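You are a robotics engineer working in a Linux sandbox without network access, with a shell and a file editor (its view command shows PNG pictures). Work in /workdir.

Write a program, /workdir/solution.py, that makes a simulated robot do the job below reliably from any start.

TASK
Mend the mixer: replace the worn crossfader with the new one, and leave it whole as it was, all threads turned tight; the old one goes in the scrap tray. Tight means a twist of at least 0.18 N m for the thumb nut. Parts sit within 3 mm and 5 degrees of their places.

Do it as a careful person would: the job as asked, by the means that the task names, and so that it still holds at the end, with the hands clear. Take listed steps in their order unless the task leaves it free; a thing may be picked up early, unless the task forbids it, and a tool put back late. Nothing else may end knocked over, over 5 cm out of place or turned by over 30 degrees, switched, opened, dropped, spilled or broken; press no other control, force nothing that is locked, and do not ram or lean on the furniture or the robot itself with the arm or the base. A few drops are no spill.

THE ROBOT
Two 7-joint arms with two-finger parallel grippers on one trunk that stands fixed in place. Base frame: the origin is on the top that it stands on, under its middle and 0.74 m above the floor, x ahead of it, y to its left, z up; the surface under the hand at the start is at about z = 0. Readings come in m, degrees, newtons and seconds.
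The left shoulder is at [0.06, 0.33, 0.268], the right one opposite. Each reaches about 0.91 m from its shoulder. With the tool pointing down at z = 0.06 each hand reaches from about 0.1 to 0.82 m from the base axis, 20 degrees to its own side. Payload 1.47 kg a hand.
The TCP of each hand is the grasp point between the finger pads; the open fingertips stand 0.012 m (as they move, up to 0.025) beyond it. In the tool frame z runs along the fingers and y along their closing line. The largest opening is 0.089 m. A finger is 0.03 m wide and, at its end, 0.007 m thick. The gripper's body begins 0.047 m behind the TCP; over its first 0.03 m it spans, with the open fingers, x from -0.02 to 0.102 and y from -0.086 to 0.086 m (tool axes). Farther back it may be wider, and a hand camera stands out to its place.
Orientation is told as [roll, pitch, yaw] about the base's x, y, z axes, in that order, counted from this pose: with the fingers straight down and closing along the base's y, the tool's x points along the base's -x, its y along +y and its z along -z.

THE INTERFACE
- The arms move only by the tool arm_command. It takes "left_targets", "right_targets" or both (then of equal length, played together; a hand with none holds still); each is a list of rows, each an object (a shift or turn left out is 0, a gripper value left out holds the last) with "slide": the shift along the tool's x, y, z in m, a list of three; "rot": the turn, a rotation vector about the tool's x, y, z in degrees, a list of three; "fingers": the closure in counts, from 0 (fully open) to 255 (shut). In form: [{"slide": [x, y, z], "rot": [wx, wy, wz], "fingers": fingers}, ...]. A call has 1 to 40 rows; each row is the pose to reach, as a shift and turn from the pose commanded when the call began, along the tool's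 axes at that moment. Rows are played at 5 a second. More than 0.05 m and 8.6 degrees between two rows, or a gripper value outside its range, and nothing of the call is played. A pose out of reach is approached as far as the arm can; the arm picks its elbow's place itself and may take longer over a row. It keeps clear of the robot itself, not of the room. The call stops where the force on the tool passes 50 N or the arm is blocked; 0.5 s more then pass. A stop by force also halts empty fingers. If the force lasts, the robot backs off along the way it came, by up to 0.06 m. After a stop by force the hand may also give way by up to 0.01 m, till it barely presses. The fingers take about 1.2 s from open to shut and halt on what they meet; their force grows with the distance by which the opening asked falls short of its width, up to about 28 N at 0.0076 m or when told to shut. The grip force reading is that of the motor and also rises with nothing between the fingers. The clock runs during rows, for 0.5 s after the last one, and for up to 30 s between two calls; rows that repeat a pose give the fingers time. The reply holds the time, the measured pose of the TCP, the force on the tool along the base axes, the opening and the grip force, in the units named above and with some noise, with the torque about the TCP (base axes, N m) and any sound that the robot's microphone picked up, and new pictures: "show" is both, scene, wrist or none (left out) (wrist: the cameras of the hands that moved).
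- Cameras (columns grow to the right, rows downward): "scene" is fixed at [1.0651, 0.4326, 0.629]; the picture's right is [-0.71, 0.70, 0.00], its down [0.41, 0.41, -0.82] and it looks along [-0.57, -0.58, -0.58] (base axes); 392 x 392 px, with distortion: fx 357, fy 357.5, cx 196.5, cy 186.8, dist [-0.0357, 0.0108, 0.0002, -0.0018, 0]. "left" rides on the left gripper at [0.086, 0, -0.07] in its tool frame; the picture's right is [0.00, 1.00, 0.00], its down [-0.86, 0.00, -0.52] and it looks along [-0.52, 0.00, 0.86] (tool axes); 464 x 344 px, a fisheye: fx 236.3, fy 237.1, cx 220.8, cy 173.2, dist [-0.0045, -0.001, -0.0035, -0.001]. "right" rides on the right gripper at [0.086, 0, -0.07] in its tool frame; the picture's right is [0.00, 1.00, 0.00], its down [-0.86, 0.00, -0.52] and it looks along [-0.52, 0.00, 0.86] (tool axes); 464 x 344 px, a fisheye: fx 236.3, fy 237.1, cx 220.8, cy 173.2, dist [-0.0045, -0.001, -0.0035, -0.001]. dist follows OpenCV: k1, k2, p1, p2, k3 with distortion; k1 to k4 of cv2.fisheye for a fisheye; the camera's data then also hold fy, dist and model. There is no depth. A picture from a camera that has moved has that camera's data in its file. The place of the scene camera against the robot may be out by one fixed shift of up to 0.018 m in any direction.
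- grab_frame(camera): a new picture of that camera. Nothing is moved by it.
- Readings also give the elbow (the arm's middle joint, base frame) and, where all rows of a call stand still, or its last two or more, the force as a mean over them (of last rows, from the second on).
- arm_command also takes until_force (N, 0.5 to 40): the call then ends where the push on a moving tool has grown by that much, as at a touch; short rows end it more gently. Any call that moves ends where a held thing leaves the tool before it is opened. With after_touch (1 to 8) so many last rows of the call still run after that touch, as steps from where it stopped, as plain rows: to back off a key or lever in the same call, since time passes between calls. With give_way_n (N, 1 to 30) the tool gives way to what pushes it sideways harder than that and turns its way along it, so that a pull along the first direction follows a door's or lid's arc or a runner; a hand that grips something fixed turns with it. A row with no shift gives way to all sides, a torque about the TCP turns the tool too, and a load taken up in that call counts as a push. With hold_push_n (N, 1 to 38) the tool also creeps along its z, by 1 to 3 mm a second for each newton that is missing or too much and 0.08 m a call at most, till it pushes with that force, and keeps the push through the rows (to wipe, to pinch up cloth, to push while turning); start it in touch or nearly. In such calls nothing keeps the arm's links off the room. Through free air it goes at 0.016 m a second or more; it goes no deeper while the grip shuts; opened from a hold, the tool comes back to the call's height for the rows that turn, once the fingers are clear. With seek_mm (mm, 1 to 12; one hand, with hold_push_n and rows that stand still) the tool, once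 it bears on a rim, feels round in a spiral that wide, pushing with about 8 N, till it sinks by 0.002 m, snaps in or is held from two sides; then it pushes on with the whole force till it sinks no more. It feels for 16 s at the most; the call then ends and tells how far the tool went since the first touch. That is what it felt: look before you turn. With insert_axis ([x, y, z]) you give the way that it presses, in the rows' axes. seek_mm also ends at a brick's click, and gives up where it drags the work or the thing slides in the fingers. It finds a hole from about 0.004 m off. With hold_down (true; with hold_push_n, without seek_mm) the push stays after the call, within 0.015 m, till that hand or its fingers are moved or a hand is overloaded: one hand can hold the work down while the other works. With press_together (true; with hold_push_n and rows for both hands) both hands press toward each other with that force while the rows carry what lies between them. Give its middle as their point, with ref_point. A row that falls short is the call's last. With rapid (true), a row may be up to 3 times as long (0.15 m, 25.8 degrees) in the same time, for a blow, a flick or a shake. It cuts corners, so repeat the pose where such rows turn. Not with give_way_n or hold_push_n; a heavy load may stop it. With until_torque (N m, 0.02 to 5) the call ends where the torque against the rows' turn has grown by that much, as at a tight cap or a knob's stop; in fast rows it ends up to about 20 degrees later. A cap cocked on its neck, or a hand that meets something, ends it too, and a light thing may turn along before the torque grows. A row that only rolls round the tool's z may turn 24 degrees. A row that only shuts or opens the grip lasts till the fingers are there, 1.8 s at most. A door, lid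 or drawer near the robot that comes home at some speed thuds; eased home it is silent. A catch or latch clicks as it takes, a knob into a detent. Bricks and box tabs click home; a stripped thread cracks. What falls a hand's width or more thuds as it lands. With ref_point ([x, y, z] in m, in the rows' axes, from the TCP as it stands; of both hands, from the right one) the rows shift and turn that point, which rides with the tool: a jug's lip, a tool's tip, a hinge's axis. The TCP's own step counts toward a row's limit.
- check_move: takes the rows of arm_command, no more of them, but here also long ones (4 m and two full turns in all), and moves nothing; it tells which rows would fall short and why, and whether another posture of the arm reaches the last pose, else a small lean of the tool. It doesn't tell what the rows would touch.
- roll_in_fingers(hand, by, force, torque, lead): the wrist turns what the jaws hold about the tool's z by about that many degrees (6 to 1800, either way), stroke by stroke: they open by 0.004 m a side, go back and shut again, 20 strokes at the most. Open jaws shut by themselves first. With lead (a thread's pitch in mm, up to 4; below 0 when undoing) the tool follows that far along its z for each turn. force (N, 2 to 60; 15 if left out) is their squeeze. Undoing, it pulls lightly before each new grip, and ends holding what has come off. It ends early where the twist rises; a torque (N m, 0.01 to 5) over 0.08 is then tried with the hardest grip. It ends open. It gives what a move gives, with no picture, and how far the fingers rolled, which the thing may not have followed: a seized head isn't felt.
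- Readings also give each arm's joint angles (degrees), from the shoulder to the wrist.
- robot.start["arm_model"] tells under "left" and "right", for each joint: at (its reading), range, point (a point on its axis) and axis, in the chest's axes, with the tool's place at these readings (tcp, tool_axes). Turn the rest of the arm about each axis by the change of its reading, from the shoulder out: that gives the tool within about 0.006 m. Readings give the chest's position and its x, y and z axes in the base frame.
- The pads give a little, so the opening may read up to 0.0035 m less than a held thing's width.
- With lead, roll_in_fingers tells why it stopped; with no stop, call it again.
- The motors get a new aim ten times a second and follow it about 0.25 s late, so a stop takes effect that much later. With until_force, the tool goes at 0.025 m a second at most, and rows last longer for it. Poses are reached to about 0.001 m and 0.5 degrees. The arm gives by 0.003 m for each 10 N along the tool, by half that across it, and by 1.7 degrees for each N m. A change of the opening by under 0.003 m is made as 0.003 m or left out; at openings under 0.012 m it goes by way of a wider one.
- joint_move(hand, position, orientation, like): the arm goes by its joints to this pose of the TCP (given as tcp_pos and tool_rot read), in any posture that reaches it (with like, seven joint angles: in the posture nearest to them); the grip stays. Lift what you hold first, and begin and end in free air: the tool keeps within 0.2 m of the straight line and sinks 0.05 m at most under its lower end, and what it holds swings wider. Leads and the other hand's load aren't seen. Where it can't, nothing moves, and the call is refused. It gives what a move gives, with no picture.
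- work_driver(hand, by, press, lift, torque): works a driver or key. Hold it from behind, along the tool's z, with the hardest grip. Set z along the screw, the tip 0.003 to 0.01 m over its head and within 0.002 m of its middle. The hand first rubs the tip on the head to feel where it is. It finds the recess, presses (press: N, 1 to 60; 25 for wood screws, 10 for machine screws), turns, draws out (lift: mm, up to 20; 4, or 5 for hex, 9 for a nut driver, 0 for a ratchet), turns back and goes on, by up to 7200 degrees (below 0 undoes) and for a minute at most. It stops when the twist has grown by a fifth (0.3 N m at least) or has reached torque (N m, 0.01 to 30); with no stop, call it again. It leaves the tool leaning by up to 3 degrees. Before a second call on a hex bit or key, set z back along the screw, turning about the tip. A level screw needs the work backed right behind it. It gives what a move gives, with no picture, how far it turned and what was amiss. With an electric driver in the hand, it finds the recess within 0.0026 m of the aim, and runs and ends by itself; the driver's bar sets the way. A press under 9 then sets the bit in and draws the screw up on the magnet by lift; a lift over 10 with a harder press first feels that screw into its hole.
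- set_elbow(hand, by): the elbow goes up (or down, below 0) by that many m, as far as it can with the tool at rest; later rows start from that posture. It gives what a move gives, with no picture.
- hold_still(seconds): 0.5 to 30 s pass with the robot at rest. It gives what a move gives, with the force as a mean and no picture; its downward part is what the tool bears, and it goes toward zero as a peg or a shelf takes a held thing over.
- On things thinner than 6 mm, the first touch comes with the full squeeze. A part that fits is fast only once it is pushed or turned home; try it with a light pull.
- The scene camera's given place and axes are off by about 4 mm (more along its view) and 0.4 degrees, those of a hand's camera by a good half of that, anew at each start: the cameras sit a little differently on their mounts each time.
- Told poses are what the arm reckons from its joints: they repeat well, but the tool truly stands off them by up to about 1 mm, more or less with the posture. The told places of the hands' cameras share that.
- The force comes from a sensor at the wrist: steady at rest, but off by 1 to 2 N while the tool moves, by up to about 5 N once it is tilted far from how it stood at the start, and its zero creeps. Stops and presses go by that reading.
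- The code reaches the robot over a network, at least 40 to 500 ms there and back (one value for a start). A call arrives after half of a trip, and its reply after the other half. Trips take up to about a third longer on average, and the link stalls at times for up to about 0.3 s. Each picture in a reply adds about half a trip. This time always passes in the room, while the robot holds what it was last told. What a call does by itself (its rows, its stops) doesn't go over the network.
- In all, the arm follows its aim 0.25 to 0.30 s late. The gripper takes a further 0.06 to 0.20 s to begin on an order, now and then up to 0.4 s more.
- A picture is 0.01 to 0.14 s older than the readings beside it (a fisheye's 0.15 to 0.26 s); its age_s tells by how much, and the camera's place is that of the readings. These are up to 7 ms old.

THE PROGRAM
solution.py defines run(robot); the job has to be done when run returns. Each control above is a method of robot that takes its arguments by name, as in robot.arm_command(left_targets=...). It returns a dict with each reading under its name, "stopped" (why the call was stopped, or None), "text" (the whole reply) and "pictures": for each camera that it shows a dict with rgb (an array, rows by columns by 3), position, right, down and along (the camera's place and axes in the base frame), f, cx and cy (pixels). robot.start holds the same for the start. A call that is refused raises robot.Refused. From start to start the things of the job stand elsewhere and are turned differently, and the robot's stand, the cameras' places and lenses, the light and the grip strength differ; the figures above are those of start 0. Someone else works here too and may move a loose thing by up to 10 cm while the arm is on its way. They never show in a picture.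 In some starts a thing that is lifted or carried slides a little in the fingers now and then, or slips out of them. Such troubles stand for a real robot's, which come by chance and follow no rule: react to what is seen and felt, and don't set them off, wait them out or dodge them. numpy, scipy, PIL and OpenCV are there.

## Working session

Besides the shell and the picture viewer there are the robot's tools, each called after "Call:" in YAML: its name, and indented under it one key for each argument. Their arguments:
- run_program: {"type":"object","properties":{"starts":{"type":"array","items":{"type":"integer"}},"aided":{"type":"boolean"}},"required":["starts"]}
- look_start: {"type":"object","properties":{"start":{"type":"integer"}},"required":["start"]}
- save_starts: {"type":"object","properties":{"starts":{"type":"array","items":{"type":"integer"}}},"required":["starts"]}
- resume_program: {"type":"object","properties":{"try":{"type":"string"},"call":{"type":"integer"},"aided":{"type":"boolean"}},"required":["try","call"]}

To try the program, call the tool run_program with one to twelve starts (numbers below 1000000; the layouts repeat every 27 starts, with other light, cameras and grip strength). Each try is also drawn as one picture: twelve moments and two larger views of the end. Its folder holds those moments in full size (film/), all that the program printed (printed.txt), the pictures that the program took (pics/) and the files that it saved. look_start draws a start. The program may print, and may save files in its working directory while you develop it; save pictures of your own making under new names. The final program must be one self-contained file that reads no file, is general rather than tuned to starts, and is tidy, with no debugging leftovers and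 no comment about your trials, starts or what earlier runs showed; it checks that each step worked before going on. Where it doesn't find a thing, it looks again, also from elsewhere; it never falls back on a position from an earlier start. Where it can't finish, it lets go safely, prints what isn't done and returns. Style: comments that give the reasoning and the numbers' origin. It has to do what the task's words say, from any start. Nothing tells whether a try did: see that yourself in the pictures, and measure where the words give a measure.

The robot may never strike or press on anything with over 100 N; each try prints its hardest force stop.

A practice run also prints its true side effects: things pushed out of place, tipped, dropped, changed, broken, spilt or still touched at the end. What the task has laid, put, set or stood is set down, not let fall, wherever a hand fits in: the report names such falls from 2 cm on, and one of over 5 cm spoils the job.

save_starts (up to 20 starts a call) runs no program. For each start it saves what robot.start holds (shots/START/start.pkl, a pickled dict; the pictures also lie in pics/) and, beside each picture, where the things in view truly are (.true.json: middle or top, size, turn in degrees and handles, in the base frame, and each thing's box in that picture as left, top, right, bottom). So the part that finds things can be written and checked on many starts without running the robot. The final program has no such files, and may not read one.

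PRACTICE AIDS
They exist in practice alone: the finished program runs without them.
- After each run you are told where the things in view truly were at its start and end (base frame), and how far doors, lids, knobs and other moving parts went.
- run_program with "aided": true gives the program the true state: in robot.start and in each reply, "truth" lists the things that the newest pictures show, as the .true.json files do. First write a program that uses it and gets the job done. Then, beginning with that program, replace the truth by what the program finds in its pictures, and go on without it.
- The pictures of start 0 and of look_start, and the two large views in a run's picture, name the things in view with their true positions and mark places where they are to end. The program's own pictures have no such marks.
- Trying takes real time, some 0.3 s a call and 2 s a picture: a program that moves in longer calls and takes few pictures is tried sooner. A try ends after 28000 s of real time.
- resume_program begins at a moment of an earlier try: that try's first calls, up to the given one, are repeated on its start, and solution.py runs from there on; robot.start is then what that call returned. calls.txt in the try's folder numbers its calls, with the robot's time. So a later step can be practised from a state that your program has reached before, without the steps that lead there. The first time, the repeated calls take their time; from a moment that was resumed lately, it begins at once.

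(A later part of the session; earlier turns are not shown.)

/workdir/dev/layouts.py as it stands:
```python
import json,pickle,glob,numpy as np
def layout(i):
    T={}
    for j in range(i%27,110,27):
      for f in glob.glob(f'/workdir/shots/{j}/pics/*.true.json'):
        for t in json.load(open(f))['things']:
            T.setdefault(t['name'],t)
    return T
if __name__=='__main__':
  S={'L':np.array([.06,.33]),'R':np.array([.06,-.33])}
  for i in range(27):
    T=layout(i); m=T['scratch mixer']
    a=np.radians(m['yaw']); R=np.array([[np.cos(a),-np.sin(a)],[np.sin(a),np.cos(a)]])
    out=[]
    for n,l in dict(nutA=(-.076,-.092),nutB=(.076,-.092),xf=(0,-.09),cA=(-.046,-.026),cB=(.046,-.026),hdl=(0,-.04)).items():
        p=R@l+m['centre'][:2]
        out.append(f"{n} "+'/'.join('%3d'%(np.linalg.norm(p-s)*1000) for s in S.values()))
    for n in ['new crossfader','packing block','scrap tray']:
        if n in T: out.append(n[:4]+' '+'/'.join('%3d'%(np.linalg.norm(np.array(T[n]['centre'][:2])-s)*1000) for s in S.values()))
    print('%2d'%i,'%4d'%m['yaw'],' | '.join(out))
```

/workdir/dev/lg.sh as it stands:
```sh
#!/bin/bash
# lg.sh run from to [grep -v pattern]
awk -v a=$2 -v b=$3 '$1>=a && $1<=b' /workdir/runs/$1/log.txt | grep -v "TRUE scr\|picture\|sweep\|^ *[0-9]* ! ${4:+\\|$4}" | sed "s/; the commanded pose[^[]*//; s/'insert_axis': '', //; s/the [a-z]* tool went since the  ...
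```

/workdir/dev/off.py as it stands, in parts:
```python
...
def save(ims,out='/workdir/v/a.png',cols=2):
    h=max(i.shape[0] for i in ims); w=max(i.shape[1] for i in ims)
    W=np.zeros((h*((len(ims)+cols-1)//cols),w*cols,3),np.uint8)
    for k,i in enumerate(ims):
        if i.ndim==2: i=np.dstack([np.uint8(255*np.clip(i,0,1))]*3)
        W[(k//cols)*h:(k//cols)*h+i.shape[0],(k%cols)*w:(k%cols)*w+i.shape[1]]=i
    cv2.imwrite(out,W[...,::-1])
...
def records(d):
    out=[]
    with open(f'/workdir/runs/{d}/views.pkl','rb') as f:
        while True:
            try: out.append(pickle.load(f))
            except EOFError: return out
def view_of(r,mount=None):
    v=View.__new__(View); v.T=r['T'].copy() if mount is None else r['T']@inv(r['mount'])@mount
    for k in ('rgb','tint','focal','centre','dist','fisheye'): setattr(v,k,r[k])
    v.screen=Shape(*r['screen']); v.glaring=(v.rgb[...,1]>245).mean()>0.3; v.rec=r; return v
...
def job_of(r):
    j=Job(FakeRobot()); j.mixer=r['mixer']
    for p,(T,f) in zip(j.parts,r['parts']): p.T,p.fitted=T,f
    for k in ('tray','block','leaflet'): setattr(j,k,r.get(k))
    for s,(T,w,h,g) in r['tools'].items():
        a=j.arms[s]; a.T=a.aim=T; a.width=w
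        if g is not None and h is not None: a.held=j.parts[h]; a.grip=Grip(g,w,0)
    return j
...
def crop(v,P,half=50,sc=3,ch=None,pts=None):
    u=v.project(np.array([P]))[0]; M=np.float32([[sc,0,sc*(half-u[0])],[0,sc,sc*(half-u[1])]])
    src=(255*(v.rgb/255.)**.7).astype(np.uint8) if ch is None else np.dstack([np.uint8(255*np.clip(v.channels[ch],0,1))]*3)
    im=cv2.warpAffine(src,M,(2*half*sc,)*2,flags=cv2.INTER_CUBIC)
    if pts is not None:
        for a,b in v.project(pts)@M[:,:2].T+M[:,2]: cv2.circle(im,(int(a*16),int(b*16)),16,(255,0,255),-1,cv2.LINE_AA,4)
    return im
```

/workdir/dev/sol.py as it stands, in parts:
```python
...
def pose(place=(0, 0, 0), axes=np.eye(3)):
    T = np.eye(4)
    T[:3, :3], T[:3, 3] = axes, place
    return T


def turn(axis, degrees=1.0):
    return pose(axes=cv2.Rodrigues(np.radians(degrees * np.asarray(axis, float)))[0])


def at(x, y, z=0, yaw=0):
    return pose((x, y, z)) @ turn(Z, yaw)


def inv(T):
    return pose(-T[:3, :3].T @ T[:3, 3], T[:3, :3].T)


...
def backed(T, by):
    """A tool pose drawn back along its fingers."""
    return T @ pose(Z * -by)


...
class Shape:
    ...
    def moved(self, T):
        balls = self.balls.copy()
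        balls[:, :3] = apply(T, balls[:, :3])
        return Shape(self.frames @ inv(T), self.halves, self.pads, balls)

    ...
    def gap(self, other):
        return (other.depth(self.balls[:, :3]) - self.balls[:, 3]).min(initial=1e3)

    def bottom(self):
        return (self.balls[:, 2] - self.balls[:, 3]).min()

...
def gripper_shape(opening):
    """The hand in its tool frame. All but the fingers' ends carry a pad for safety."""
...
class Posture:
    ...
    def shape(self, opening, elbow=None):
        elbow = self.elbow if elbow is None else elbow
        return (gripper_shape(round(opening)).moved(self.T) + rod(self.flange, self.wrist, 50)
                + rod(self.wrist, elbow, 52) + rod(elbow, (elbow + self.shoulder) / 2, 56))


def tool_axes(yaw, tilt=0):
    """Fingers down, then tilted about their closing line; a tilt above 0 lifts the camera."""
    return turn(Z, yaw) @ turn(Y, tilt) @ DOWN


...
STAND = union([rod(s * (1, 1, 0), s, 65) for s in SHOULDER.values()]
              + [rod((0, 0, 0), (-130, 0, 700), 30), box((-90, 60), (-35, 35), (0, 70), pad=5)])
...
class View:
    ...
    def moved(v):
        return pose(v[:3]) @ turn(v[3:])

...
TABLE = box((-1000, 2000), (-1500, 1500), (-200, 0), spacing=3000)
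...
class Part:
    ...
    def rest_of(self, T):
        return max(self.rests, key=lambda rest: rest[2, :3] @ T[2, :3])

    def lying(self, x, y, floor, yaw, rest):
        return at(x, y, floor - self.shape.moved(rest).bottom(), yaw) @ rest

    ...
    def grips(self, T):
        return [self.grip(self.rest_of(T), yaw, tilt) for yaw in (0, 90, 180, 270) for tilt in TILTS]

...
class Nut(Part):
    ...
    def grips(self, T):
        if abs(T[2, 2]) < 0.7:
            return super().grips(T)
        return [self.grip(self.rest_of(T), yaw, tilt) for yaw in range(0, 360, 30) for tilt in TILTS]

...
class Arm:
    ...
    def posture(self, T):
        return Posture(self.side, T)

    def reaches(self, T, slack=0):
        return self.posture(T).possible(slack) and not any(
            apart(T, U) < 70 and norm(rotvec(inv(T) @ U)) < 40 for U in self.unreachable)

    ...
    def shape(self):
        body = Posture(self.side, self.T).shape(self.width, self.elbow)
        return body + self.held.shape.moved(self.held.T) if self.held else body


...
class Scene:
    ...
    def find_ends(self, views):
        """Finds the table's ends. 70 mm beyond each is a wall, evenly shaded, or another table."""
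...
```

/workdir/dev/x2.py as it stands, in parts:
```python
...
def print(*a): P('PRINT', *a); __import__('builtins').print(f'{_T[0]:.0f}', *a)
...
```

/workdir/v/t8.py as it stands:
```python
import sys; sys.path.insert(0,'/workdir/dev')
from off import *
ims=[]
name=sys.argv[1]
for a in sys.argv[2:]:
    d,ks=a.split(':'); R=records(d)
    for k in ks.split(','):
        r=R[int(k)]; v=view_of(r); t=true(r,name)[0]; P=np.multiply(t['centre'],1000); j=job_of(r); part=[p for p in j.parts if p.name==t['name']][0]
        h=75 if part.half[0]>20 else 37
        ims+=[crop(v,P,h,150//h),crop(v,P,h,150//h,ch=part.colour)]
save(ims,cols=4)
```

Call:
run_program:
  starts: [62,61,39,68,69,70,72,73,74,75,76,80]
  aided: true

```text
start 62: the program ran to its end; ended at 451 s after 192 calls; force stops 0; side effects: none; picture: runs/021_start62/film.png
truly, at the start (base frame, m): scratch mixer middle [0.595, 0.133, 0.045], turned 126.0 degrees; fader plate middle [0.646, 0.169, 0.085], turned 126.0 degrees; new crossfader middle [0.802, -0.258, 0.009], turned -64.0 degrees; thumb nut middle [0.714, 0.124, 0.082], turned 126.0 degrees; thumb nut middle [0.626, 0.248, 0.082], turned 126.0 degrees; channel fader cap middle [0.643, 0.11, 0.086], turned 126.0 degrees; channel fader cap middle [0.59, 0.185, 0.086], turned 126.0 degrees; crossfader cap middle [0.668, 0.185, 0.086], turned 126.0 degrees; scrap top [0.55, -0.21, 0.004], turned 90.0 degrees; leaflet middle [0.294, -0.008, 0.133], turned 89.0 degrees; scrap tray middle [0.55, -0.21, 0.015], turned 90.0 degrees
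truly, at the end (base frame, m): scratch mixer middle [0.594, 0.133, 0.045], turned 126.0 degrees; fader plate middle [0.644, 0.17, 0.085], turned 126.0 degrees; new crossfader middle [0.802, -0.258, 0.009], turned -64.0 degrees; thumb nut middle [0.471, -0.05, 0.008], turned -5.0 degrees; thumb nut middle [0.579, 0.551, 0.008], turned 34.0 degrees; channel fader cap middle [0.691, 0.39, 0.009], turned 125.0 degrees; channel fader cap middle [0.672, 0.45, 0.009], turned 126.0 degrees; crossfader cap middle [0.711, 0.329, 0.009], turned 125.0 degrees; scrap top [0.55, -0.21, 0.004], turned 90.0 degrees
404 INJECT drop thumb nut [645. 458. 120.]
410 Trying again: the thumb nut slipped from the fingers
438 Stopped: there is no room for the thumb nut. Not done: take off a thumb nut; take off the plate; put the worn crossfader in the tray; fit the new crossfader; put the plate back; tighten a thumb nut; tighten a thumb nut; put a channel fader cap back; put a channel fader cap back; put a crossfader cap back

start 61: the program ran to its end; ended at 288 s after 135 calls; force stops 0; side effects: none; picture: runs/021_start61/film.png
truly, at the start (base frame, m): scratch mixer middle [0.63, 0.02, 0.045], turned 131.0 degrees; fader plate middle [0.677, 0.06, 0.085], turned 131.0 degrees; new crossfader middle [0.62, -0.251, 0.009], turned 1.0 degrees; thumb nut middle [0.749, 0.022, 0.082], turned 131.0 degrees; thumb nut middle [0.65, 0.137, 0.082], turned 131.0 degrees; channel fader cap middle [0.679, 0.002, 0.086], turned 131.0 degrees; channel fader cap middle [0.619, 0.072, 0.086], turned 131.0 degrees; crossfader cap middle [0.698, 0.078, 0.086], turned 131.0 degrees; scrap top [0.55, -0.41, 0.004], turned 90.0 degrees; leaflet middle [0.293, -0.045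, 0.133], turned 83.0 degrees
truly, at the end (base frame, m): scratch mixer middle [0.63, 0.02, 0.045], turned 131.0 degrees; fader plate middle [0.677, 0.06, 0.085], turned 131.0 degrees; new crossfader middle [0.62, -0.251, 0.009], turned 1.0 degrees; thumb nut middle [0.749, 0.022, 0.082], turned 131.0 degrees; thumb nut middle [0.65, 0.137, 0.082], turned 131.0 degrees; channel fader cap middle [0.73, 0.232, 0.009], turned 131.0 degrees; channel fader cap middle [0.65, 0.369, 0.009], turned 151.0 degrees; crossfader cap middle [0.692, 0.33, 0.009], turned 130.0 degrees; worn crossfader middle [0.698, 0.078, 0.063], turned 131.0 degrees; scrap top [0.55, -0.41, 0.004], turned 90.0 degrees; scrap tray middle [0.55, -0.41, 0.015], turned 90.0 degrees
250 Trying again: the channel fader cap slipped from the fingers
274 Stopped: there is no room for the channel fader cap. Not done: take off a channel fader cap; take off a thumb nut; take off a thumb nut; take off the plate; put the worn crossfader in the tray; fit the new crossfader; put the plate back; tighten a thumb nut; tighten a thumb nut; put a channel fader cap back; put a channel fader cap back; put a crossfader cap back

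start 39: the program ran to its end; ended at 1273 s after 501 calls; force stops 0; side effects: none; picture: runs/021_start39/film.png
truly, at the start (base frame, m): scratch mixer middle [0.586, 0.098, 0.045], turned 67.0 degrees; fader plate middle [0.643, 0.074, 0.085], turned 67.0 degrees; new crossfader middle [0.78, -0.136, 0.009], turned 30.0 degrees; thumb nut middle [0.642, -0.008, 0.082], turned 67.0 degrees; thumb nut middle [0.7, 0.133, 0.082], turned 67.0 degrees; channel fader cap middle [0.592, 0.045, 0.086], turned 67.0 degrees; channel fader cap middle [0.627, 0.13, 0.086], turned 67.0 degrees; crossfader cap middle [0.669, 0.063, 0.086], turned 67.0 degrees; scrap top [0.55, -0.21, 0.004], turned 90.0 degrees; leaflet middle [0.304, -0.035, 0.133], turned 89.0 degrees; scrap tray middle [0.55, -0.21, 0.015], turned 90.0 degrees
truly, at the end (base frame, m): scratch mixer middle [0.586, 0.1, 0.045], turned 68.0 degrees; fader plate middle [0.643, 0.077, 0.085], turned 68.0 degrees; new crossfader middle [0.669, 0.066, 0.063], turned -112.0 degrees; thumb nut middle [0.643, -0.005, 0.082], turned 105.0 degrees; thumb nut middle [0.699, 0.136, 0.082], turned -151.0 degrees; channel fader cap middle [0.593, 0.047, 0.086], turned 68.0 degrees; channel fader cap middle [0.627, 0.133, 0.086], turned 68.0 degrees; crossfader cap middle [0.669, 0.066, 0.086], turned 68.0 degrees; worn crossfader middle [0.54, -0.21, 0.013], turned 92.0 degrees; scrap top [0.55, -0.21, 0.004], turned 90.0 degrees
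645 INJECT drop new crossfader [ 690. -321.   59.]
654 Trying again: the new crossfader slipped from the fingers
706 INJECT drop new crossfader [574. 212. 138.]
714 Trying again: the new crossfader slipped from the fingers
755 Trying again: the fingers did not close on the new crossfader
778 INJECT drop new crossfader [580. 190. 185.]
788 Trying again: the new crossfader slipped from the fingers
1267 The crossfader is replaced.

start 68: the program ran to its end; ended at 997 s after 461 calls; force stops 0; side effects: none; picture: runs/021_start68/film.png
truly, at the start (base frame, m): scratch mixer middle [0.553, 0.207, 0.045], turned 144.0 degrees; fader plate middle [0.59, 0.257, 0.085], turned 144.0 degrees; new crossfader middle [0.607, -0.276, 0.009], turned 113.0 degrees; thumb nut middle [0.669, 0.236, 0.082], turned 144.0 degrees; thumb nut middle [0.547, 0.326, 0.082], turned 144.0 degrees; channel fader cap middle [0.606, 0.201, 0.086], turned 144.0 degrees; channel fader cap middle [0.532, 0.255, 0.086], turned 144.0 degrees; crossfader cap middle [0.607, 0.279, 0.086], turned 144.0 degrees; scrap top [0.551, -0.115, 0.004], turned -46.0 degrees; leaflet middle [0.272, -0.02, 0.133], turned 88.0 degrees; scrap tray middle [0.551, -0.115, 0.015], turned -46.0 degrees; packing block middle [0.7, -0.19, 0.007], turned 90.0 degrees
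truly, at the end (base frame, m): scratch mixer middle [0.551, 0.207, 0.045], turned 144.0 degrees; fader plate middle [0.587, 0.257, 0.085], turned 144.0 degrees; new crossfader middle [0.604, 0.28, 0.063], turned 144.0 degrees; thumb nut middle [0.667, 0.237, 0.082], turned 104.0 degrees; thumb nut middle [0.543, 0.326, 0.082], turned -144.0 degrees; channel fader cap middle [0.604, 0.201, 0.086], turned 144.0 degrees; channel fader cap middle [0.529, 0.255, 0.086], turned 145.0 degrees; crossfader cap middle [0.604, 0.28, 0.086], turned 144.0 degrees; worn crossfader middle [0.55, -0.112, 0.028], turned -44.0 degrees; scrap top [0.551, -0.115, 0.004], turned -46.0 degrees
493 INJECT drop worn crossfader [ 550. -117.  137.]
500 Trying again: the worn crossfader slipped from the fingers
992 The crossfader is replaced.

start 69: the program ran to its end; ended at 814 s after 387 calls; force stops 0; side effects: none; picture: runs/021_start69/film.png
truly, at the start (base frame, m): scratch mixer middle [0.598, 0.094, 0.045], turned 73.0 degrees; fader plate middle [0.657, 0.076, 0.085], turned 73.0 degrees; new crossfader middle [0.797, -0.139, 0.009], turned -12.0 degrees; thumb nut middle [0.664, -0.005, 0.082], turned 73.0 degrees; thumb nut middle [0.708, 0.14, 0.082], turned 73.0 degrees; channel fader cap middle [0.61, 0.043, 0.086], turned 73.0 degrees; channel fader cap middle [0.637, 0.131, 0.086], turned 73.0 degrees; crossfader cap middle [0.684, 0.068, 0.086], turned 73.0 degrees; scrap top [0.55, -0.21, 0.004], turned 90.0 degrees; leaflet middle [0.297, 0.121, 0.133], turned 94.0 degrees; scrap tray middle [0.55, -0.21, 0.015], turned 90.0 degrees; packing block middle [0.7, -0.19, 0.007], turned 90.0 degrees
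truly, at the end (base frame, m): scratch mixer middle [0.598, 0.096, 0.045], turned 73.0 degrees; fader plate middle [0.657, 0.079, 0.085], turned 73.0 degrees; thumb nut middle [0.563, -0.074, 0.01], turned -71.0 degrees; thumb nut middle [0.46, -0.042, 0.008], turned -101.0 degrees; channel fader cap middle [0.682, 0.44, 0.009], turned 73.0 degrees; channel fader cap middle [0.581, 0.439, 0.009], turned 73.0 degrees; crossfader cap middle [0.53, 0.466, 0.009], turned 74.0 degrees; worn crossfader middle [0.537, -0.211, 0.013], turned 92.0 degrees; scrap top [0.55, -0.21, 0.004], turned 90.0 degrees
590 INJECT drop new crossfader [ 390. -280.  112.]
597 Trying again: the new crossfader slipped from the fingers
741 INJECT drop thumb nut [589. -31. 104.]
747 Trying again: the thumb nut slipped from the fingers
801 Stopped: there is no room for the thumb nut. Not done: tighten a thumb nut; tighten a thumb nut; put a channel fader cap back; put a channel fader cap back; put a crossfader cap back

start 70: the program ran to its end; ended at 190 s after 91 calls; force stops 0; side effects: none; picture: runs/021_start70/film.png
truly, at the start (base frame, m): scratch mixer middle [0.576, 0.169, 0.045], turned 38.0 degrees; fader plate middle [0.614, 0.121, 0.085], turned 38.0 degrees; new crossfader middle [0.712, -0.086, 0.009], turned -17.0 degrees; thumb nut middle [0.573, 0.05, 0.082], turned 38.0 degrees; thumb nut middle [0.692, 0.144, 0.082], turned 38.0 degrees; channel fader cap middle [0.556, 0.12, 0.086], turned 38.0 degrees; channel fader cap middle [0.628, 0.178, 0.086], turned 38.0 degrees; crossfader cap middle [0.632, 0.099, 0.086], turned 38.0 degrees; scrap top [0.55, -0.21, 0.004], turned 90.0 degrees; scrap tray middle [0.55, -0.21, 0.015], turned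 90.0 degrees; leaflet middle [0.261, 0.05, 0.133], turned 88.0 degrees; packing block middle [0.7, -0.19, 0.007], turned 90.0 degrees
truly, at the end (base frame, m): scratch mixer middle [0.576, 0.169, 0.045], turned 38.0 degrees; fader plate middle [0.614, 0.121, 0.085], turned 38.0 degrees; new crossfader middle [0.712, -0.086, 0.009], turned -17.0 degrees; thumb nut middle [0.573, 0.05, 0.082], turned 38.0 degrees; thumb nut middle [0.692, 0.144, 0.082], turned 38.0 degrees; channel fader cap middle [0.556, 0.12, 0.086], turned 38.0 degrees; channel fader cap middle [0.628, 0.178, 0.086], turned 38.0 degrees; crossfader cap middle [0.46, -0.021, 0.007], turned -132.0 degrees; worn crossfader middle [0.632, 0.099, 0.063], turned 38.0 degrees; scrap top [0.55, -0.21, 0.004], turned 90.0 degrees
100 INJECT drop crossfader cap [490.  -9.  56.]
114 Trying again: the crossfader cap slipped from the fingers
177 Stopped: there is no room for the crossfader cap. Not done: take off a crossfader cap; take off a channel fader cap; take off a channel fader cap; take off a thumb nut; take off a thumb nut; take off the plate; put the worn crossfader in the tray; fit the new crossfader; put the plate back; tighten a thumb nut; tighten a thumb nut; put a channel fader cap back; put a channel fader cap back; put a crossfader cap back

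start 72: the program ran to its end; ended at 1094 s after 467 calls; force stops 0; side effects: none; picture: runs/021_start72/film.png
truly, at the start (base frame, m): scratch mixer middle [0.575, 0.179, 0.045], turned 80.0 degrees; fader plate middle [0.636, 0.168, 0.085], turned 80.0 degrees; new crossfader middle [0.522, -0.006, 0.009], turned -113.0 degrees; thumb nut middle [0.652, 0.088, 0.082], turned 80.0 degrees; thumb nut middle [0.679, 0.237, 0.082], turned 80.0 degrees; channel fader cap middle [0.592, 0.129, 0.086], turned 80.0 degrees; channel fader cap middle [0.609, 0.22, 0.086], turned 80.0 degrees; crossfader cap middle [0.664, 0.163, 0.086], turned 80.0 degrees; scrap top [0.576, -0.173, 0.004], turned -86.0 degrees; leaflet middle [0.275, 0.033, 0.133], turned 90.0 degrees; scrap tray middle [0.576, -0.173, 0.015], turned -86.0 degrees
truly, at the end (base frame, m): scratch mixer middle [0.574, 0.181, 0.045], turned 81.0 degrees; fader plate middle [0.635, 0.171, 0.085], turned 81.0 degrees; thumb nut middle [0.652, 0.091, 0.082], turned 25.0 degrees; thumb nut middle [0.677, 0.241, 0.082], turned 103.0 degrees; channel fader cap middle [0.661, 0.51, 0.009], turned 80.0 degrees; channel fader cap middle [0.61, 0.52, 0.007], turned 12.0 degrees; crossfader cap middle [0.539, 0.479, 0.009], turned 80.0 degrees; worn crossfader middle [0.563, -0.175, 0.013], turned 92.0 degrees; scrap top [0.576, -0.173, 0.004], turned -86.0 degrees
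843 INJECT drop channel fader cap [601. 354. 110.]
850 Trying again: the channel fader cap slipped from the fingers
860 INJECT drop channel fader cap [605. 319. 110.]
866 Trying again: the channel fader cap slipped from the fingers
990 Trying again: the channel fader cap is not to be found
1028 INJECT drop channel fader cap [615. 402.  36.]
1035 Trying again: the channel fader cap slipped from the fingers
1082 Stopped: there is no room for the channel fader cap. Not done: put a channel fader cap back; put a channel fader cap back; put a crossfader cap back

start 73: the program ran to its end; ended at 1139 s after 435 calls; force stops 0; side effects: none; picture: runs/021_start73/film.png
truly, at the start (base frame, m): scratch mixer middle [0.617, -0.022, 0.045], turned 134.0 degrees; fader plate middle [0.661, 0.021, 0.085], turned 134.0 degrees; new crossfader middle [0.715, -0.401, 0.009], turned -16.0 degrees; thumb nut middle [0.736, -0.013, 0.082], turned 134.0 degrees; thumb nut middle [0.63, 0.096, 0.082], turned 134.0 degrees; channel fader cap middle [0.668, -0.037, 0.086], turned 134.0 degrees; channel fader cap middle [0.604, 0.029, 0.086], turned 134.0 degrees; crossfader cap middle [0.681, 0.04, 0.086], turned 134.0 degrees; scrap top [0.55, -0.31, 0.004], turned 90.0 degrees; leaflet middle [0.284, -0.006, 0.133], turned 88.0 degrees; scrap tray middle [0.55, -0.31, 0.015], turned 90.0 degrees; packing block middle [0.7, -0.29, 0.007], turned 90.0 degrees
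truly, at the end (base frame, m): scratch mixer middle [0.617, -0.021, 0.045], turned 135.0 degrees; fader plate middle [0.631, -0.501, 0.013], turned 120.0 degrees; new crossfader middle [0.487, -0.571, 0.022], turned 132.0 degrees; thumb nut middle [0.489, 0.101, 0.008], turned -80.0 degrees; thumb nut middle [0.58, 0.181, 0.008], turned 25.0 degrees; channel fader cap middle [0.7, -0.18, 0.009], turned 135.0 degrees; channel fader cap middle [0.53, 0.149, 0.009], turned 74.0 degrees; crossfader cap middle [0.679, 0.22, 0.009], turned 134.0 degrees; worn crossfader middle [0.526, -0.608, 0.009], turned 143.0 degrees; scrap top [0.554, -0.309, 0.004], turned 91.0 degrees
795 Trying again: the left hand cannot draw back
844 Trying again: the hands cannot meet with the worn crossfader
860 INJECT drop worn crossfader [ 489. -571.   61.]
868 Trying again: the worn crossfader slipped from the fingers
918 INJECT drop new crossfader [ 546. -335.   87.]
927 Trying again: the new crossfader slipped from the fingers
1026 Trying again: the new crossfader is not to be found
1037 Trying again: no hand can get at the new crossfader
1078 Trying again: no hand can get at the new crossfader
1135 Stopped: the new crossfader slipped from the fingers. Not done: fit the new crossfader; put the plate back; tighten a thumb nut; tighten a thumb nut; put a channel fader cap back; put a channel fader cap back; put a crossfader cap back

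start 74: the program ran to its end; ended at 678 s after 311 calls; force stops 0; side effects: none; picture: runs/021_start74/film.png
truly, at the start (base frame, m): scratch mixer middle [0.638, 0.173, 0.045], turned 38.0 degrees; fader plate middle [0.676, 0.124, 0.085], turned 38.0 degrees; new crossfader middle [0.59, -0.047, 0.009], turned 175.0 degrees; thumb nut middle [0.635, 0.054, 0.082], turned 38.0 degrees; thumb nut middle [0.755, 0.147, 0.082], turned 38.0 degrees; channel fader cap middle [0.618, 0.124, 0.086], turned 38.0 degrees; channel fader cap middle [0.69, 0.181, 0.086], turned 38.0 degrees; crossfader cap middle [0.694, 0.102, 0.086], turned 38.0 degrees; scrap top [0.55, -0.21, 0.004], turned 90.0 degrees; leaflet middle [0.283, 0.01, 0.133], turned 89.0 degrees; scrap tray middle [0.55, -0.21, 0.015], turned 90.0 degrees
truly, at the end (base frame, m): scratch mixer middle [0.637, 0.173, 0.045], turned 38.0 degrees; fader plate middle [0.641, 0.2, 0.102], turned 33.0 degrees; new crossfader middle [0.59, -0.047, 0.009], turned 175.0 degrees; thumb nut middle [0.491, -0.02, 0.008], turned -89.0 degrees; thumb nut middle [0.461, 0.121, 0.008], turned 116.0 degrees; channel fader cap middle [0.501, 0.069, 0.009], turned 38.0 degrees; crossfader cap middle [0.541, 0.02, 0.009], turned 23.0 degrees; worn crossfader middle [0.692, 0.102, 0.063], turned 38.0 degrees; scrap top [0.55, -0.21, 0.004], turned 90.0 degrees
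259 INJECT drop thumb nut [500. -20.  99.]
265 Trying again: the thumb nut slipped from the fingers
511 INJECT drop fader plate [641. 200. 116.]
517 Trying again: the fader plate slipped from the fingers
559 Trying again: the fader plate is not to be found
596 Trying again: the fader plate is not to be found
634 Trying again: the fader plate is not to be found
673 Stopped: the fader plate is not to be found. Not done: take off the plate; put the worn crossfader in the tray; fit the new crossfader; put the plate back; tighten a thumb nut; tighten a thumb nut; put a channel fader cap back; put a channel fader cap back; put a crossfader cap back

start 75: the program ran to its end; ended at 675 s after 314 calls; force stops 0; side effects: none; picture: runs/021_start75/film.png
truly, at the start (base frame, m): scratch mixer middle [0.601, 0.099, 0.045], turned 63.0 degrees; fader plate middle [0.656, 0.071, 0.085], turned 63.0 degrees; new crossfader middle [0.779, -0.165, 0.009], turned -160.0 degrees; thumb nut middle [0.648, -0.011, 0.082], turned 63.0 degrees; thumb nut middle [0.718, 0.125, 0.082], turned 63.0 degrees; channel fader cap middle [0.603, 0.046, 0.086], turned 63.0 degrees; channel fader cap middle [0.645, 0.128, 0.086], turned 63.0 degrees; crossfader cap middle [0.681, 0.058, 0.086], turned 63.0 degrees; scrap top [0.526, -0.181, 0.004], turned -164.0 degrees; leaflet middle [0.306, -0.008, 0.133], turned 85.0 degrees; scrap tray middle [0.526, -0.181, 0.015], turned -164.0 degrees
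truly, at the end (base frame, m): scratch mixer middle [0.601, 0.099, 0.045], turned 63.0 degrees; fader plate middle [0.691, 0.237, 0.059], turned 125.0 degrees; new crossfader middle [0.779, -0.165, 0.009], turned -160.0 degrees; thumb nut middle [0.651, -0.121, 0.008], turned -61.0 degrees; thumb nut middle [0.669, 0.472, 0.008], turned -42.0 degrees; channel fader cap middle [0.501, -0.041, 0.009], turned 3.0 degrees; channel fader cap middle [0.59, 0.432, 0.009], turned 63.0 degrees; crossfader cap middle [0.56, 0.38, 0.009], turned 63.0 degrees; worn crossfader middle [0.681, 0.058, 0.063], turned 63.0 degrees; scrap top [0.526, -0.181, 0.004], turned -164.0 degrees
484 INJECT drop fader plate [684. 225. 115.]
490 Trying again: the fader plate slipped from the fingers
539 Trying again: the fader plate is not to be found
582 Trying again: the fader plate is not to be found
623 Trying again: the fader plate is not to be found
670 Stopped: the fader plate is not to be found. Not done: take off the plate; put the worn crossfader in the tray; fit the new crossfader; put the plate back; tighten a thumb nut; tighten a thumb nut; put a channel fader cap back; put a channel fader cap back; put a crossfader cap back

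start 76: the program ran to its end; ended at 906 s after 383 calls; force stops 0; side effects: none; picture: runs/021_start76/film.png
truly, at the start (base frame, m): scratch mixer middle [0.585, 0.052, 0.045], turned 73.0 degrees; fader plate middle [0.644, 0.034, 0.085], turned 73.0 degrees; new crossfader middle [0.778, -0.149, 0.009], turned -127.0 degrees; thumb nut middle [0.651, -0.047, 0.082], turned 73.0 degrees; thumb nut middle [0.696, 0.098, 0.082], turned 73.0 degrees; channel fader cap middle [0.596, 0.001, 0.086], turned 73.0 degrees; channel fader cap middle [0.624, 0.089, 0.086], turned 73.0 degrees; crossfader cap middle [0.671, 0.026, 0.086], turned 73.0 degrees; scrap top [0.55, -0.21, 0.004], turned 90.0 degrees; leaflet middle [0.281, -0.024, 0.133], turned 90.0 degrees; scrap tray middle [0.55, -0.21, 0.015], turned 90.0 degrees
truly, at the end (base frame, m): 
588 INJECT drop new crossfader [ 564. -126.  109.]
595 Trying again: the new crossfader slipped from the fingers
852 INJECT drop thumb nut [504. -34. 124.]
860 Trying again: the thumb nut slipped from the fingers
893 Stopped: there is no room for the thumb nut. Not done: tighten a thumb nut; put a channel fader cap back; put a channel fader cap back; put a crossfader cap back

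start 80: the program ran to its end; ended at 330 s after 142 calls; force stops 0; side effects: none; picture: runs/021_start80/film.png
truly, at the start (base frame, m): scratch mixer middle [0.608, 0.174, 0.045], turned 36.0 degrees; fader plate middle [0.644, 0.124, 0.085], turned 36.0 degrees; new crossfader middle [0.778, -0.078, 0.009], turned -53.0 degrees; thumb nut middle [0.6, 0.055, 0.082], turned 36.0 degrees; thumb nut middle [0.723, 0.144, 0.082], turned 36.0 degrees; channel fader cap middle [0.586, 0.126, 0.086], turned 36.0 degrees; channel fader cap middle [0.66, 0.18, 0.086], turned 36.0 degrees; crossfader cap middle [0.661, 0.101, 0.086], turned 36.0 degrees; scrap top [0.518, -0.079, 0.004], turned -1.0 degrees; leaflet middle [0.295, 0.025, 0.133], turned 85.0 degrees; scrap tray middle [0.518, -0.079, 0.015], turned -1.0 degrees
truly, at the end (base frame, m): 
273 INJECT drop thumb nut [ 462. -145.  121.]
281 Trying again: the thumb nut slipped from the fingers
317 Stopped: there is no room for the thumb nut. Not done: take off a thumb nut; take off a thumb nut; take off the plate; put the worn crossfader in the tray; fit the new crossfader; put the plate back; tighten a thumb nut; tighten a thumb nut; put a channel fader cap back; put a channel fader cap back; put a crossfader cap back
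```

```bash
cd /workdir; ls runs | tail -12 | tr '\n' ' '; echo; W=210 dev/lg.sh 021_start70 95 190 | head -60
```

```text
021_start39 021_start61 021_start62 021_start68 021_start69 021_start70 021_start72 021_start73 021_start74 021_start75 021_start76 021_start80 
 96 #51 l 3r (631.1 100.0 148.1) (0 0 129) F(0.0 -0.3 -0.5) Tz -0.01 w14.1 j7 -20 
 96 > park left
 96 > set_down left (490.0 -10.0 8.5) yaw 113.6
 100 #52 l 14r (489.6 -8.5 75.6) (0 0 114) F(-0.3 -0.4 -0.5) Tz -0.01 w14.1 j7 -14 
 100 PRINT INJECT drop crossfader cap [490. -9. 56.]
 101 #53 l 1r (489.5 -8.2 75.7) (0 0 114) F(0.0 -0.2 -0.6) Tz -0.01 w26.4 j7 -14 
 102 #54 l 2r (489.5 -8.3 75.7) (0 0 114) F(-0.1 0.0 -0.6) Tz 0.00 w26.4 j7 -14 
 104 #55 l 1r (489.5 -8.2 75.9) (0 0 114) F(0.1 -0.1 -0.6) Tz 0.00 w0.0 j7 -14 
 104 > recover
 105 #56 l 1r (489.5 -8.2 75.1) (0 0 114) F(0.1 -0.3 -0.3) Tz 0.00 w28.0 j7 -14 
 106 #57 l 3r (489.0 -7.7 104.9) (0 0 114) F(0.0 -0.3 -0.5) Tz -0.01 w28.0 j7 -15 
 108 #58 r 6r (620.1 27.5 117.2) (-66 1 -176) F(0.2 0.5 0.2) Tz 0.04 w0.0 j7 -40 
 114 #59 r 23r (339.2 -500.4 377.6) (-0 0 -180) F(-0.2 0.2 0.3) Tz 0.00 w0.0 j7 -24 
 114 PRINT Trying again: the crossfader cap slipped from the fingers
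 114 > put_aside crossfader cap
 114 > fetch crossfader cap
 114 > find crossfader cap left (489.9 -9.1 28.1) yaw -66.3 up (0.00 0.00 -1.00)
 116 #60 l 3r (478.9 14.0 74.8) (0 0 114) F(-0.3 0.3 -0.6) Tz -0.01 w28.0 j7 -16 
 117 #61 l 1r (479.0 14.3 74.6) (0 0 114) F(0.2 -0.3 -0.3) Tz -0.01 w36.0 j7 -16 
 117 view 14 left
 117 recognise crossfader cap 0 starts 0.00 None
 117 TRUE crossfader cap (466 -20 7) -177.0 90
 117 recognise crossfader cap 24 starts 0.76 (465.4 -19.5 7.0) yaw 95.0 up (-0.00 -1.00 -0.00)
 117 TRUE crossfader cap (466 -20 7) -177.0 90
 121 #63 l 15r (489.4 -12.8 73.2) (0 0 14) F(0.1 -0.2 -0.5) Tz -0.01 w36.0 j7 -104 
 122 #64 l set_elbow (489.5 -12.8 73.6) (0 0 14) F(-0.2 -0.8 -0.5) Tz -0.01 w36.0 j7 -118 {'by': (0.029928705548713252)} 
 122 view 15 left
 122 recognise crossfader cap 24 starts 0.84 (465.2 -20.3 7.0) yaw 92.5 up (0.00 -1.00 -0.00)
 122 TRUE crossfader cap (466 -20 7) -177.0 90
 122 > find crossfader cap right (465.2 -20.3 28.3) yaw 2.5 up (0.00 -0.00 -1.00)
 130 #66 l 30r (340.4 500.8 379.7) (0 0 -180) F(0.1 -0.3 -0.4) Tz 0.00 w36.0 j7 -30 
 136 #67 r 21r (440.1 -21.1 73.1) (-0 0 -178) F(-0.2 0.0 0.0) Tz 0.00 w0.0 j7 46 
 138 #68 r 1r (440.2 -21.1 73.1) (-0 0 -178) F(-0.5 0.3 0.2) Tz 0.00 w36.0 j7 46 
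 138 view 16 right
 138 recognise crossfader cap 1 starts 1.03 (464.5 -20.0 7.0) yaw 92.6 up (-0.00 -1.00 -0.00)
 138 TRUE crossfader cap (466 -20 7) -177.0 90
 138 > grasp right grip(w22 (0.0 -21.3 -0.0) z(0.00 1.00 0.00)) crossfader cap
 139 #70 r 3r (464.2 -19.8 62.1) (-0 0 -178) F(-0.2 0.3 0.3) Tz 0.00 w36.0 j7 46 
 141 #71 r 7r (464.9 -19.9 28.0) (-0 0 -178) F(-0.5 0.0 0.2) Tz 0.00 w36.0 j7 49 {'until_force': 6} 
 142 #72 r 1r (464.9 -19.9 28.0) (-0 0 -178) F(-0.4 0.3 0.1) Tz 0.01 w22.1 j7 49 
 142 grasped grip(w22 (-0.0 -21.0 -0.4) z(0.00 1.00 0.00))
 144 #73 r 3r (464.4 -20.0 52.7) (-0 0 -178) F(-0.2 0.3 -0.3) Tz 0.00 w22.1 j7 47 
 144 > park right function
 144 > set_down right (460.0 -20.0 7.0) yaw 137.4 up (0.00 -1.00 -0.00)
 147 #74 r 8r (460.8 -19.8 53.0) (0 0 -133) F(-0.1 0.3 -0.2) Tz 0.00 w22.1 j7 6 
 150 #75 r 13r (461.0 -18.8 27.3) (0 0 -133) F(0.1 0.2 0.1) Tz 0.00 w22.1 j7 8 {'until_force': 3.5} row 10: TOUCH
 151 #76 r 1r (460.3 -19.6 27.7) (0 0 -133) F(-0.1 0.2 0.1) Tz 0.01 w36.5 j7 8 
 152 #77 r 3r (459.7 -20.5 57.4) (0 0 -133) F(-0.2 0.3 -0.2) Tz 0.00 w36.5 j7 6 
 152 > find crossfader cap left (455.9 -24.4 32.3) yaw -132.6 up (-0.53 0.00 -0.85)
 158 #78 r 21r (340.8 -499.9 381.0) (0 -0 -180) F(-0.3 0.4 -0.1) Tz 0.00 w36.5 j7 -31 
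 164 #79 l 25r (471.0 -9.4 108.1) (0 -32 47) F(0.0 -0.7 -0.4) Tz 0.03 w36.0 j7 -49 
 165 #80 l set_elbow (471.3 -8.9 108.3) (0 -32 47) F(-0.1 -0.5 -0.6) Tz 0.02 w36.0 j7 -53 {'by': (0.014048438584886127)} 
 165 view 17 left
 165 recognise crossfader cap 1 starts 1.17 (461.5 -17.5 7.0) yaw 137.7 up (-0.00 -1.00 -0.00)
 165 TRUE crossfader cap (461 -18 7) -133.0 90
 165 > grasp left grip(w22 (0.0 -25.3 7.3) z(-0.00 0.85 -0.53)) crossfader cap
 167 #82 l 4r (445.0 -36.4 61.3) (0 -32 48) F(0.5 -0.7 -0.5) Tz 0.07 w36.0 j7 -46 
 169 #83 l 7r (457.6 -23.0 32.5) (-0 -32 48) F(0.2 -0.9 -0.5) Tz 0.05 w36.0 j7 -44 {'until_force': 6} 
 170 #84 l 1r (457.7 -23.1 32.6) (-0 -32 48) F(0.3 -0.8 -0.2) Tz 0.05 w22.1 j7 -44 
 170 grasped grip(w22 (0.0 -25.6 6.7) z(-0.00 0.85 -0.53))
```

```bash
cd /workdir; W=210 dev/lg.sh 021_start61 225 290 | head -40
```

```text
 225 #109 l 1r (619.0 71.5 140.2) (-0 0 130) F(0.2 0.3 -0.3) Tz -0.01 w28.3 j7 -18 
 225 view 17 left
 225 mixer (629.2 19.6 0.0) yaw 130.7 share 0.78 n 142 
 225 > grasp left grip(w14 (0.0 0.0 19.6) z(0.00 0.00 -1.00)) channel fader cap
 226 #111 l 1r (619.0 71.5 140.2) (-0 0 130) F(0.3 0.4 -0.3) Tz -0.01 w28.3 j7 -18 
 229 #112 l 7r (618.8 71.4 106.4) (-0 0 130) F(0.2 0.4 -0.5) Tz 0.00 w28.3 j7 -17 {'until_force': 6} 
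 230 #113 l 1r (618.8 71.4 106.8) (-0 0 130) F(0.6 0.5 -0.4) Tz 0.00 w14.1 j7 -17 
 230 grasped grip(w14 (0.0 0.0 20.3) z(0.00 0.00 -1.00))
 232 #114 l 2r (618.8 71.4 106.8) (-0 0 130) F(4.4 -1.5 -7.4) Tz 0.01 w14.1 j7 -17 
 233 #115 l 2r (618.9 71.4 106.8) (-0 -0 131) F(7.1 -2.3 -14.4) Tz 0.00 w14.1 j7 -17 
 234 #116 l 2r (620.5 70.4 121.4) (-0 0 130) F(0.5 -0.5 -0.8) Tz 0.00 w14.1 j7 -17 [('heard', 'pop')]
 236 #117 l 3r (619.6 71.6 149.2) (-0 0 131) F(0.3 0.4 -0.6) Tz -0.01 w14.1 j7 -18 
 236 > park left
 236 > set_down left (660.0 370.0 8.5) yaw 130.6
 240 #118 l 16r (657.7 349.1 148.9) (-0 0 130) F(0.1 0.4 -0.6) Tz 0.00 w0.0 j7 -47 row 11: the held thing left the tool[('heard', 'thud')]
 240 > recover
 242 #119 l 1r (657.7 349.0 148.9) (-0 0 130) F(0.1 0.4 -0.5) Tz 0.00 w27.9 j7 -47 
 243 #120 l 3r (657.8 348.2 179.1) (-0 0 130) F(0.2 0.5 -0.6) Tz -0.01 w27.9 j7 -47 
 245 #121 r 6r (588.6 -29.1 139.2) (-37 0 160) F(0.5 0.7 -0.3) Tz -0.02 w0.0 j7 2 
 250 #122 r 20r (340.0 -501.5 378.3) (-0 0 -180) F(0.5 0.5 -0.2) Tz -0.01 w0.0 j7 -25 
 250 PRINT Trying again: the channel fader cap slipped from the fingers
 250 > put_aside channel fader cap
 250 > fetch channel fader cap
 250 > find channel fader cap left (657.8 349.1 28.3) yaw 40.5 up (0.00 0.00 -1.00)
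 254 #123 l 15r (638.9 331.9 75.8) (0 -0 -140) F(0.3 0.7 -0.3) Tz 0.00 w27.9 j7 40 
 256 #124 l 1r (638.9 331.7 75.0) (0 -0 -140) F(0.3 0.4 -0.4) Tz 0.00 w35.9 j7 40 
 256 view 18 left
 256 recognise channel fader cap 0 starts 0.00 None
 256 TRUE channel fader cap (730 232 9) 131.0 0
 256 TRUE channel fader cap (650 294 9) 133.0 0
 256 recognise channel fader cap 48 starts 1.00 (650.1 293.6 8.5) yaw -44.9 up (0.00 0.00 -1.00)
 256 TRUE channel fader cap (730 232 9) 131.0 0
 256 TRUE channel fader cap (650 294 9) 133.0 0
 256 > grasp left grip(w22 (-0.0 7.3 -23.8) z(0.00 -0.53 0.85)) channel fader cap
 263 #126 l 24r (632.3 274.9 61.3) (-0 -32 45) F(0.6 1.0 -1.1) Tz -0.01 w35.9 j7 -73 
 265 #127 l 7r (645.0 288.1 32.5) (-0 -32 45) F(0.5 0.9 -1.2) Tz -0.01 w35.9 j7 -71 {'until_force': 6} 
 267 #128 l 1r (645.0 287.7 32.8) (-0 -32 45) F(0.5 1.0 -1.0) Tz -0.02 w22.1 j7 -71 
 267 grasped grip(w22 (-0.0 7.8 -24.3) z(0.00 -0.53 0.85))
 268 #129 l 3r (644.6 287.6 56.9) (-0 -32 45) F(0.6 1.0 -1.4) Tz -0.01 w22.1 j7 -74 
 268 > park left
```

```bash
cd /workdir; python3 v/t8.py "channel fader cap" 021_start61:18 >/dev/null; cat > v/t11.py <<'EOF'
import sys; sys.path.insert(0,'dev')
from off import *
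ims=[]
for d,n,P in (('021_start61',18,(650,294,9)),('021_start70',14,(466,-20,7)),('021_start70',15,(466,-20,7)),('021_start70',16,(466,-20,7))):
    r=records(d)[n]; v=view_of(r); ims.append(crop(v,np.array(P,float),40,4))
save(ims,cols=4)
EOF
python3 v/t11.py
cat > v/m2.py <<'EOF'
import sys; sys.path.insert(0,'dev')
from off import *
R=records('021_start70'); r=R[17]; j=job_of(r); j.overviews=[view_of(x) for x in R[:6]]; j.find_ends(j.overviews[:3])
part=j.caps[0]; arm=j.arms['left']; part.T=at(461.5,-17.5,7,137.7)@turn(X,-90)
print(part.T.round(2))
tipped=lambda grip: tool_axes(0, grip.tilt + 90) @ inv(grip.tool)
for grip in part.grips(part.T):
    if grip.tilt==-32 and tipped(grip)[2,2]>.5:
        like=pose(part.T[:3,3],tipped(grip)[:3,:3]); rest=part.rest_of(like)
        hand = gripper_shape(round(grip.width)).moved(part.lying(0, 0, 0, 0, rest) @ grip.tool); print('bottom',hand.bottom())
        for x,y in ((460,-20),(500,300),(600,400),(400,400)):
          for yaw in range(0,360,45):
            spot=part.lying(x,y,max(1.5-hand.bottom(),0),yaw,rest); T=spot@grip.tool; P=arm.posture(T)
            print(x,y,yaw,T[:3,2].round(2),'stretch %.0f spin %.0f bend %.0f'%(P.stretch,P.spin,P.bend),arm.reaches(T,-12),[round(arm.posture(backed(T,b)).shape(w).gap(TABLE),1) for b,w in ((0,grip.opening),(0,grip.width),(25,grip.opening))],round(P.shape(36).gap(STAND)))
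EOF
python3 v/m2.py | head -40
```

```text
[[ -0.74  -0.    -0.67 461.5 ]
 [  0.67  -0.    -0.74 -17.5 ]
 [  0.    -1.     0.     7.  ]
 [  0.     0.     0.     1.  ]]
bottom -10.579752613144857
460 -20 0 [-0.    0.85 -0.53] stretch 659 spin 143 bend 121 False [np.float64(2.0), np.float64(1.5), np.float64(15.2)] 30
460 -20 45 [-0.6   0.6  -0.53] stretch 727 spin 177 bend 132 False [np.float64(2.0), np.float64(1.5), np.float64(15.2)] 48
460 -20 90 [-0.85 -0.   -0.53] stretch 678 spin -148 bend 124 False [np.float64(2.0), np.float64(1.5), np.float64(15.2)] 35
460 -20 135 [-0.6  -0.6  -0.53] stretch 543 spin -143 bend 81 False [np.float64(2.0), np.float64(1.5), np.float64(15.2)] 28
460 -20 180 [-0.   -0.85 -0.53] stretch 399 spin -152 bend 52 False [np.float64(2.0), np.float64(1.5), np.float64(15.2)] 28
460 -20 225 [ 0.6  -0.6  -0.53] stretch 340 spin -177 bend 39 False [np.float64(2.0), np.float64(1.5), np.float64(15.2)] 28
460 -20 270 [ 0.85 -0.   -0.53] stretch 381 spin 155 bend 49 False [np.float64(2.0), np.float64(1.5), np.float64(15.2)] 28
460 -20 315 [ 0.6   0.6  -0.53] stretch 517 spin 144 bend 75 False [np.float64(2.0), np.float64(1.5), np.float64(15.2)] 28
500 300 0 [-0.    0.85 -0.53] stretch 468 spin 152 bend 76 False [np.float64(2.0), np.float64(1.5), np.float64(15.2)] 28
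500 300 45 [-0.6   0.6  -0.53] stretch 593 spin 159 bend 105 False [np.float64(2.0), np.float64(1.5), np.float64(15.2)] 28
500 300 90 [-0.85 -0.   -0.53] stretch 637 spin -177 bend 121 False [np.float64(2.0), np.float64(1.5), np.float64(15.2)] 28
500 300 135 [-0.6  -0.6  -0.53] stretch 576 spin -157 bend 100 False [np.float64(2.0), np.float64(1.5), np.float64(15.2)] 28
500 300 180 [-0.   -0.85 -0.53] stretch 442 spin -153 bend 72 False [np.float64(2.0), np.float64(1.5), np.float64(15.2)] 28
500 300 225 [ 0.6  -0.6  -0.53] stretch 305 spin -163 bend 52 False [np.float64(2.0), np.float64(1.5), np.float64(15.2)] 28
500 300 270 [ 0.85 -0.   -0.53] stretch 251 spin 178 bend 47 False [np.float64(2.0), np.float64(1.5), np.float64(15.2)] 28
500 300 315 [ 0.6   0.6  -0.53] stretch 325 spin 160 bend 55 False [np.float64(2.0), np.float64(1.5), np.float64(15.2)] 28
600 400 0 [-0.    0.85 -0.53] stretch 515 spin 143 bend 73 False [np.float64(2.0), np.float64(1.5), np.float64(15.2)] 28
600 400 45 [-0.6   0.6  -0.53] stretch 661 spin 141 bend 120 False [np.float64(2.0), np.float64(1.5), np.float64(15.2)] 31
600 400 90 [-0.85 -0.   -0.53] stretch 739 spin 174 bend 132 False [np.float64(2.0), np.float64(1.5), np.float64(15.2)] 52
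600 400 135 [-0.6  -0.6  -0.53] stretch 699 spin -150 bend 125 False [np.float64(2.0), np.float64(1.5), np.float64(15.2)] 41
600 400 180 [-0.   -0.85 -0.53] stretch 567 spin -142 bend 85 False [np.float64(2.0), np.float64(1.5), np.float64(15.2)] 28
600 400 225 [ 0.6  -0.6  -0.53] stretch 419 spin -149 bend 54 False [np.float64(2.0), np.float64(1.5), np.float64(15.2)] 28
600 400 270 [ 0.85 -0.   -0.53] stretch 354 spin -174 bend 38 False [np.float64(2.0), np.float64(1.5), np.float64(15.2)] 28
600 400 315 [ 0.6   0.6  -0.53] stretch 385 spin 156 bend 47 False [np.float64(2.0), np.float64(1.5), np.float64(15.2)] 28
400 400 0 [-0.    0.85 -0.53] stretch 344 spin 161 bend 66 False [np.float64(2.0), np.float64(1.5), np.float64(15.2)] 28
400 400 45 [-0.6   0.6  -0.53] stretch 473 spin 162 bend 86 False [np.float64(2.0), np.float64(1.5), np.float64(15.2)] 28
400 400 90 [-0.85 -0.   -0.53] stretch 540 spin 175 bend 100 False [np.float64(2.0), np.float64(1.5), np.float64(15.2)] 28
400 400 135 [-0.6  -0.6  -0.53] stretch 518 spin -168 bend 95 False [np.float64(2.0), np.float64(1.5), np.float64(15.2)] 28
400 400 180 [-0.   -0.85 -0.53] stretch 415 spin -160 bend 76 False [np.float64(2.0), np.float64(1.5), np.float64(15.2)] 28
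400 400 225 [ 0.6  -0.6  -0.53] stretch 276 spin -166 bend 59 False [np.float64(2.0), np.float64(1.5), np.float64(15.2)] 28
400 400 270 [ 0.85 -0.   -0.53] stretch 166 spin -178 bend 54 False [np.float64(2.0), np.float64(1.5), np.float64(15.2)] 11
400 400 315 [ 0.6   0.6  -0.53] stretch 210 spin 172 bend 55 False [np.float64(2.0), np.float64(1.5), np.float64(15.2)] 28
```

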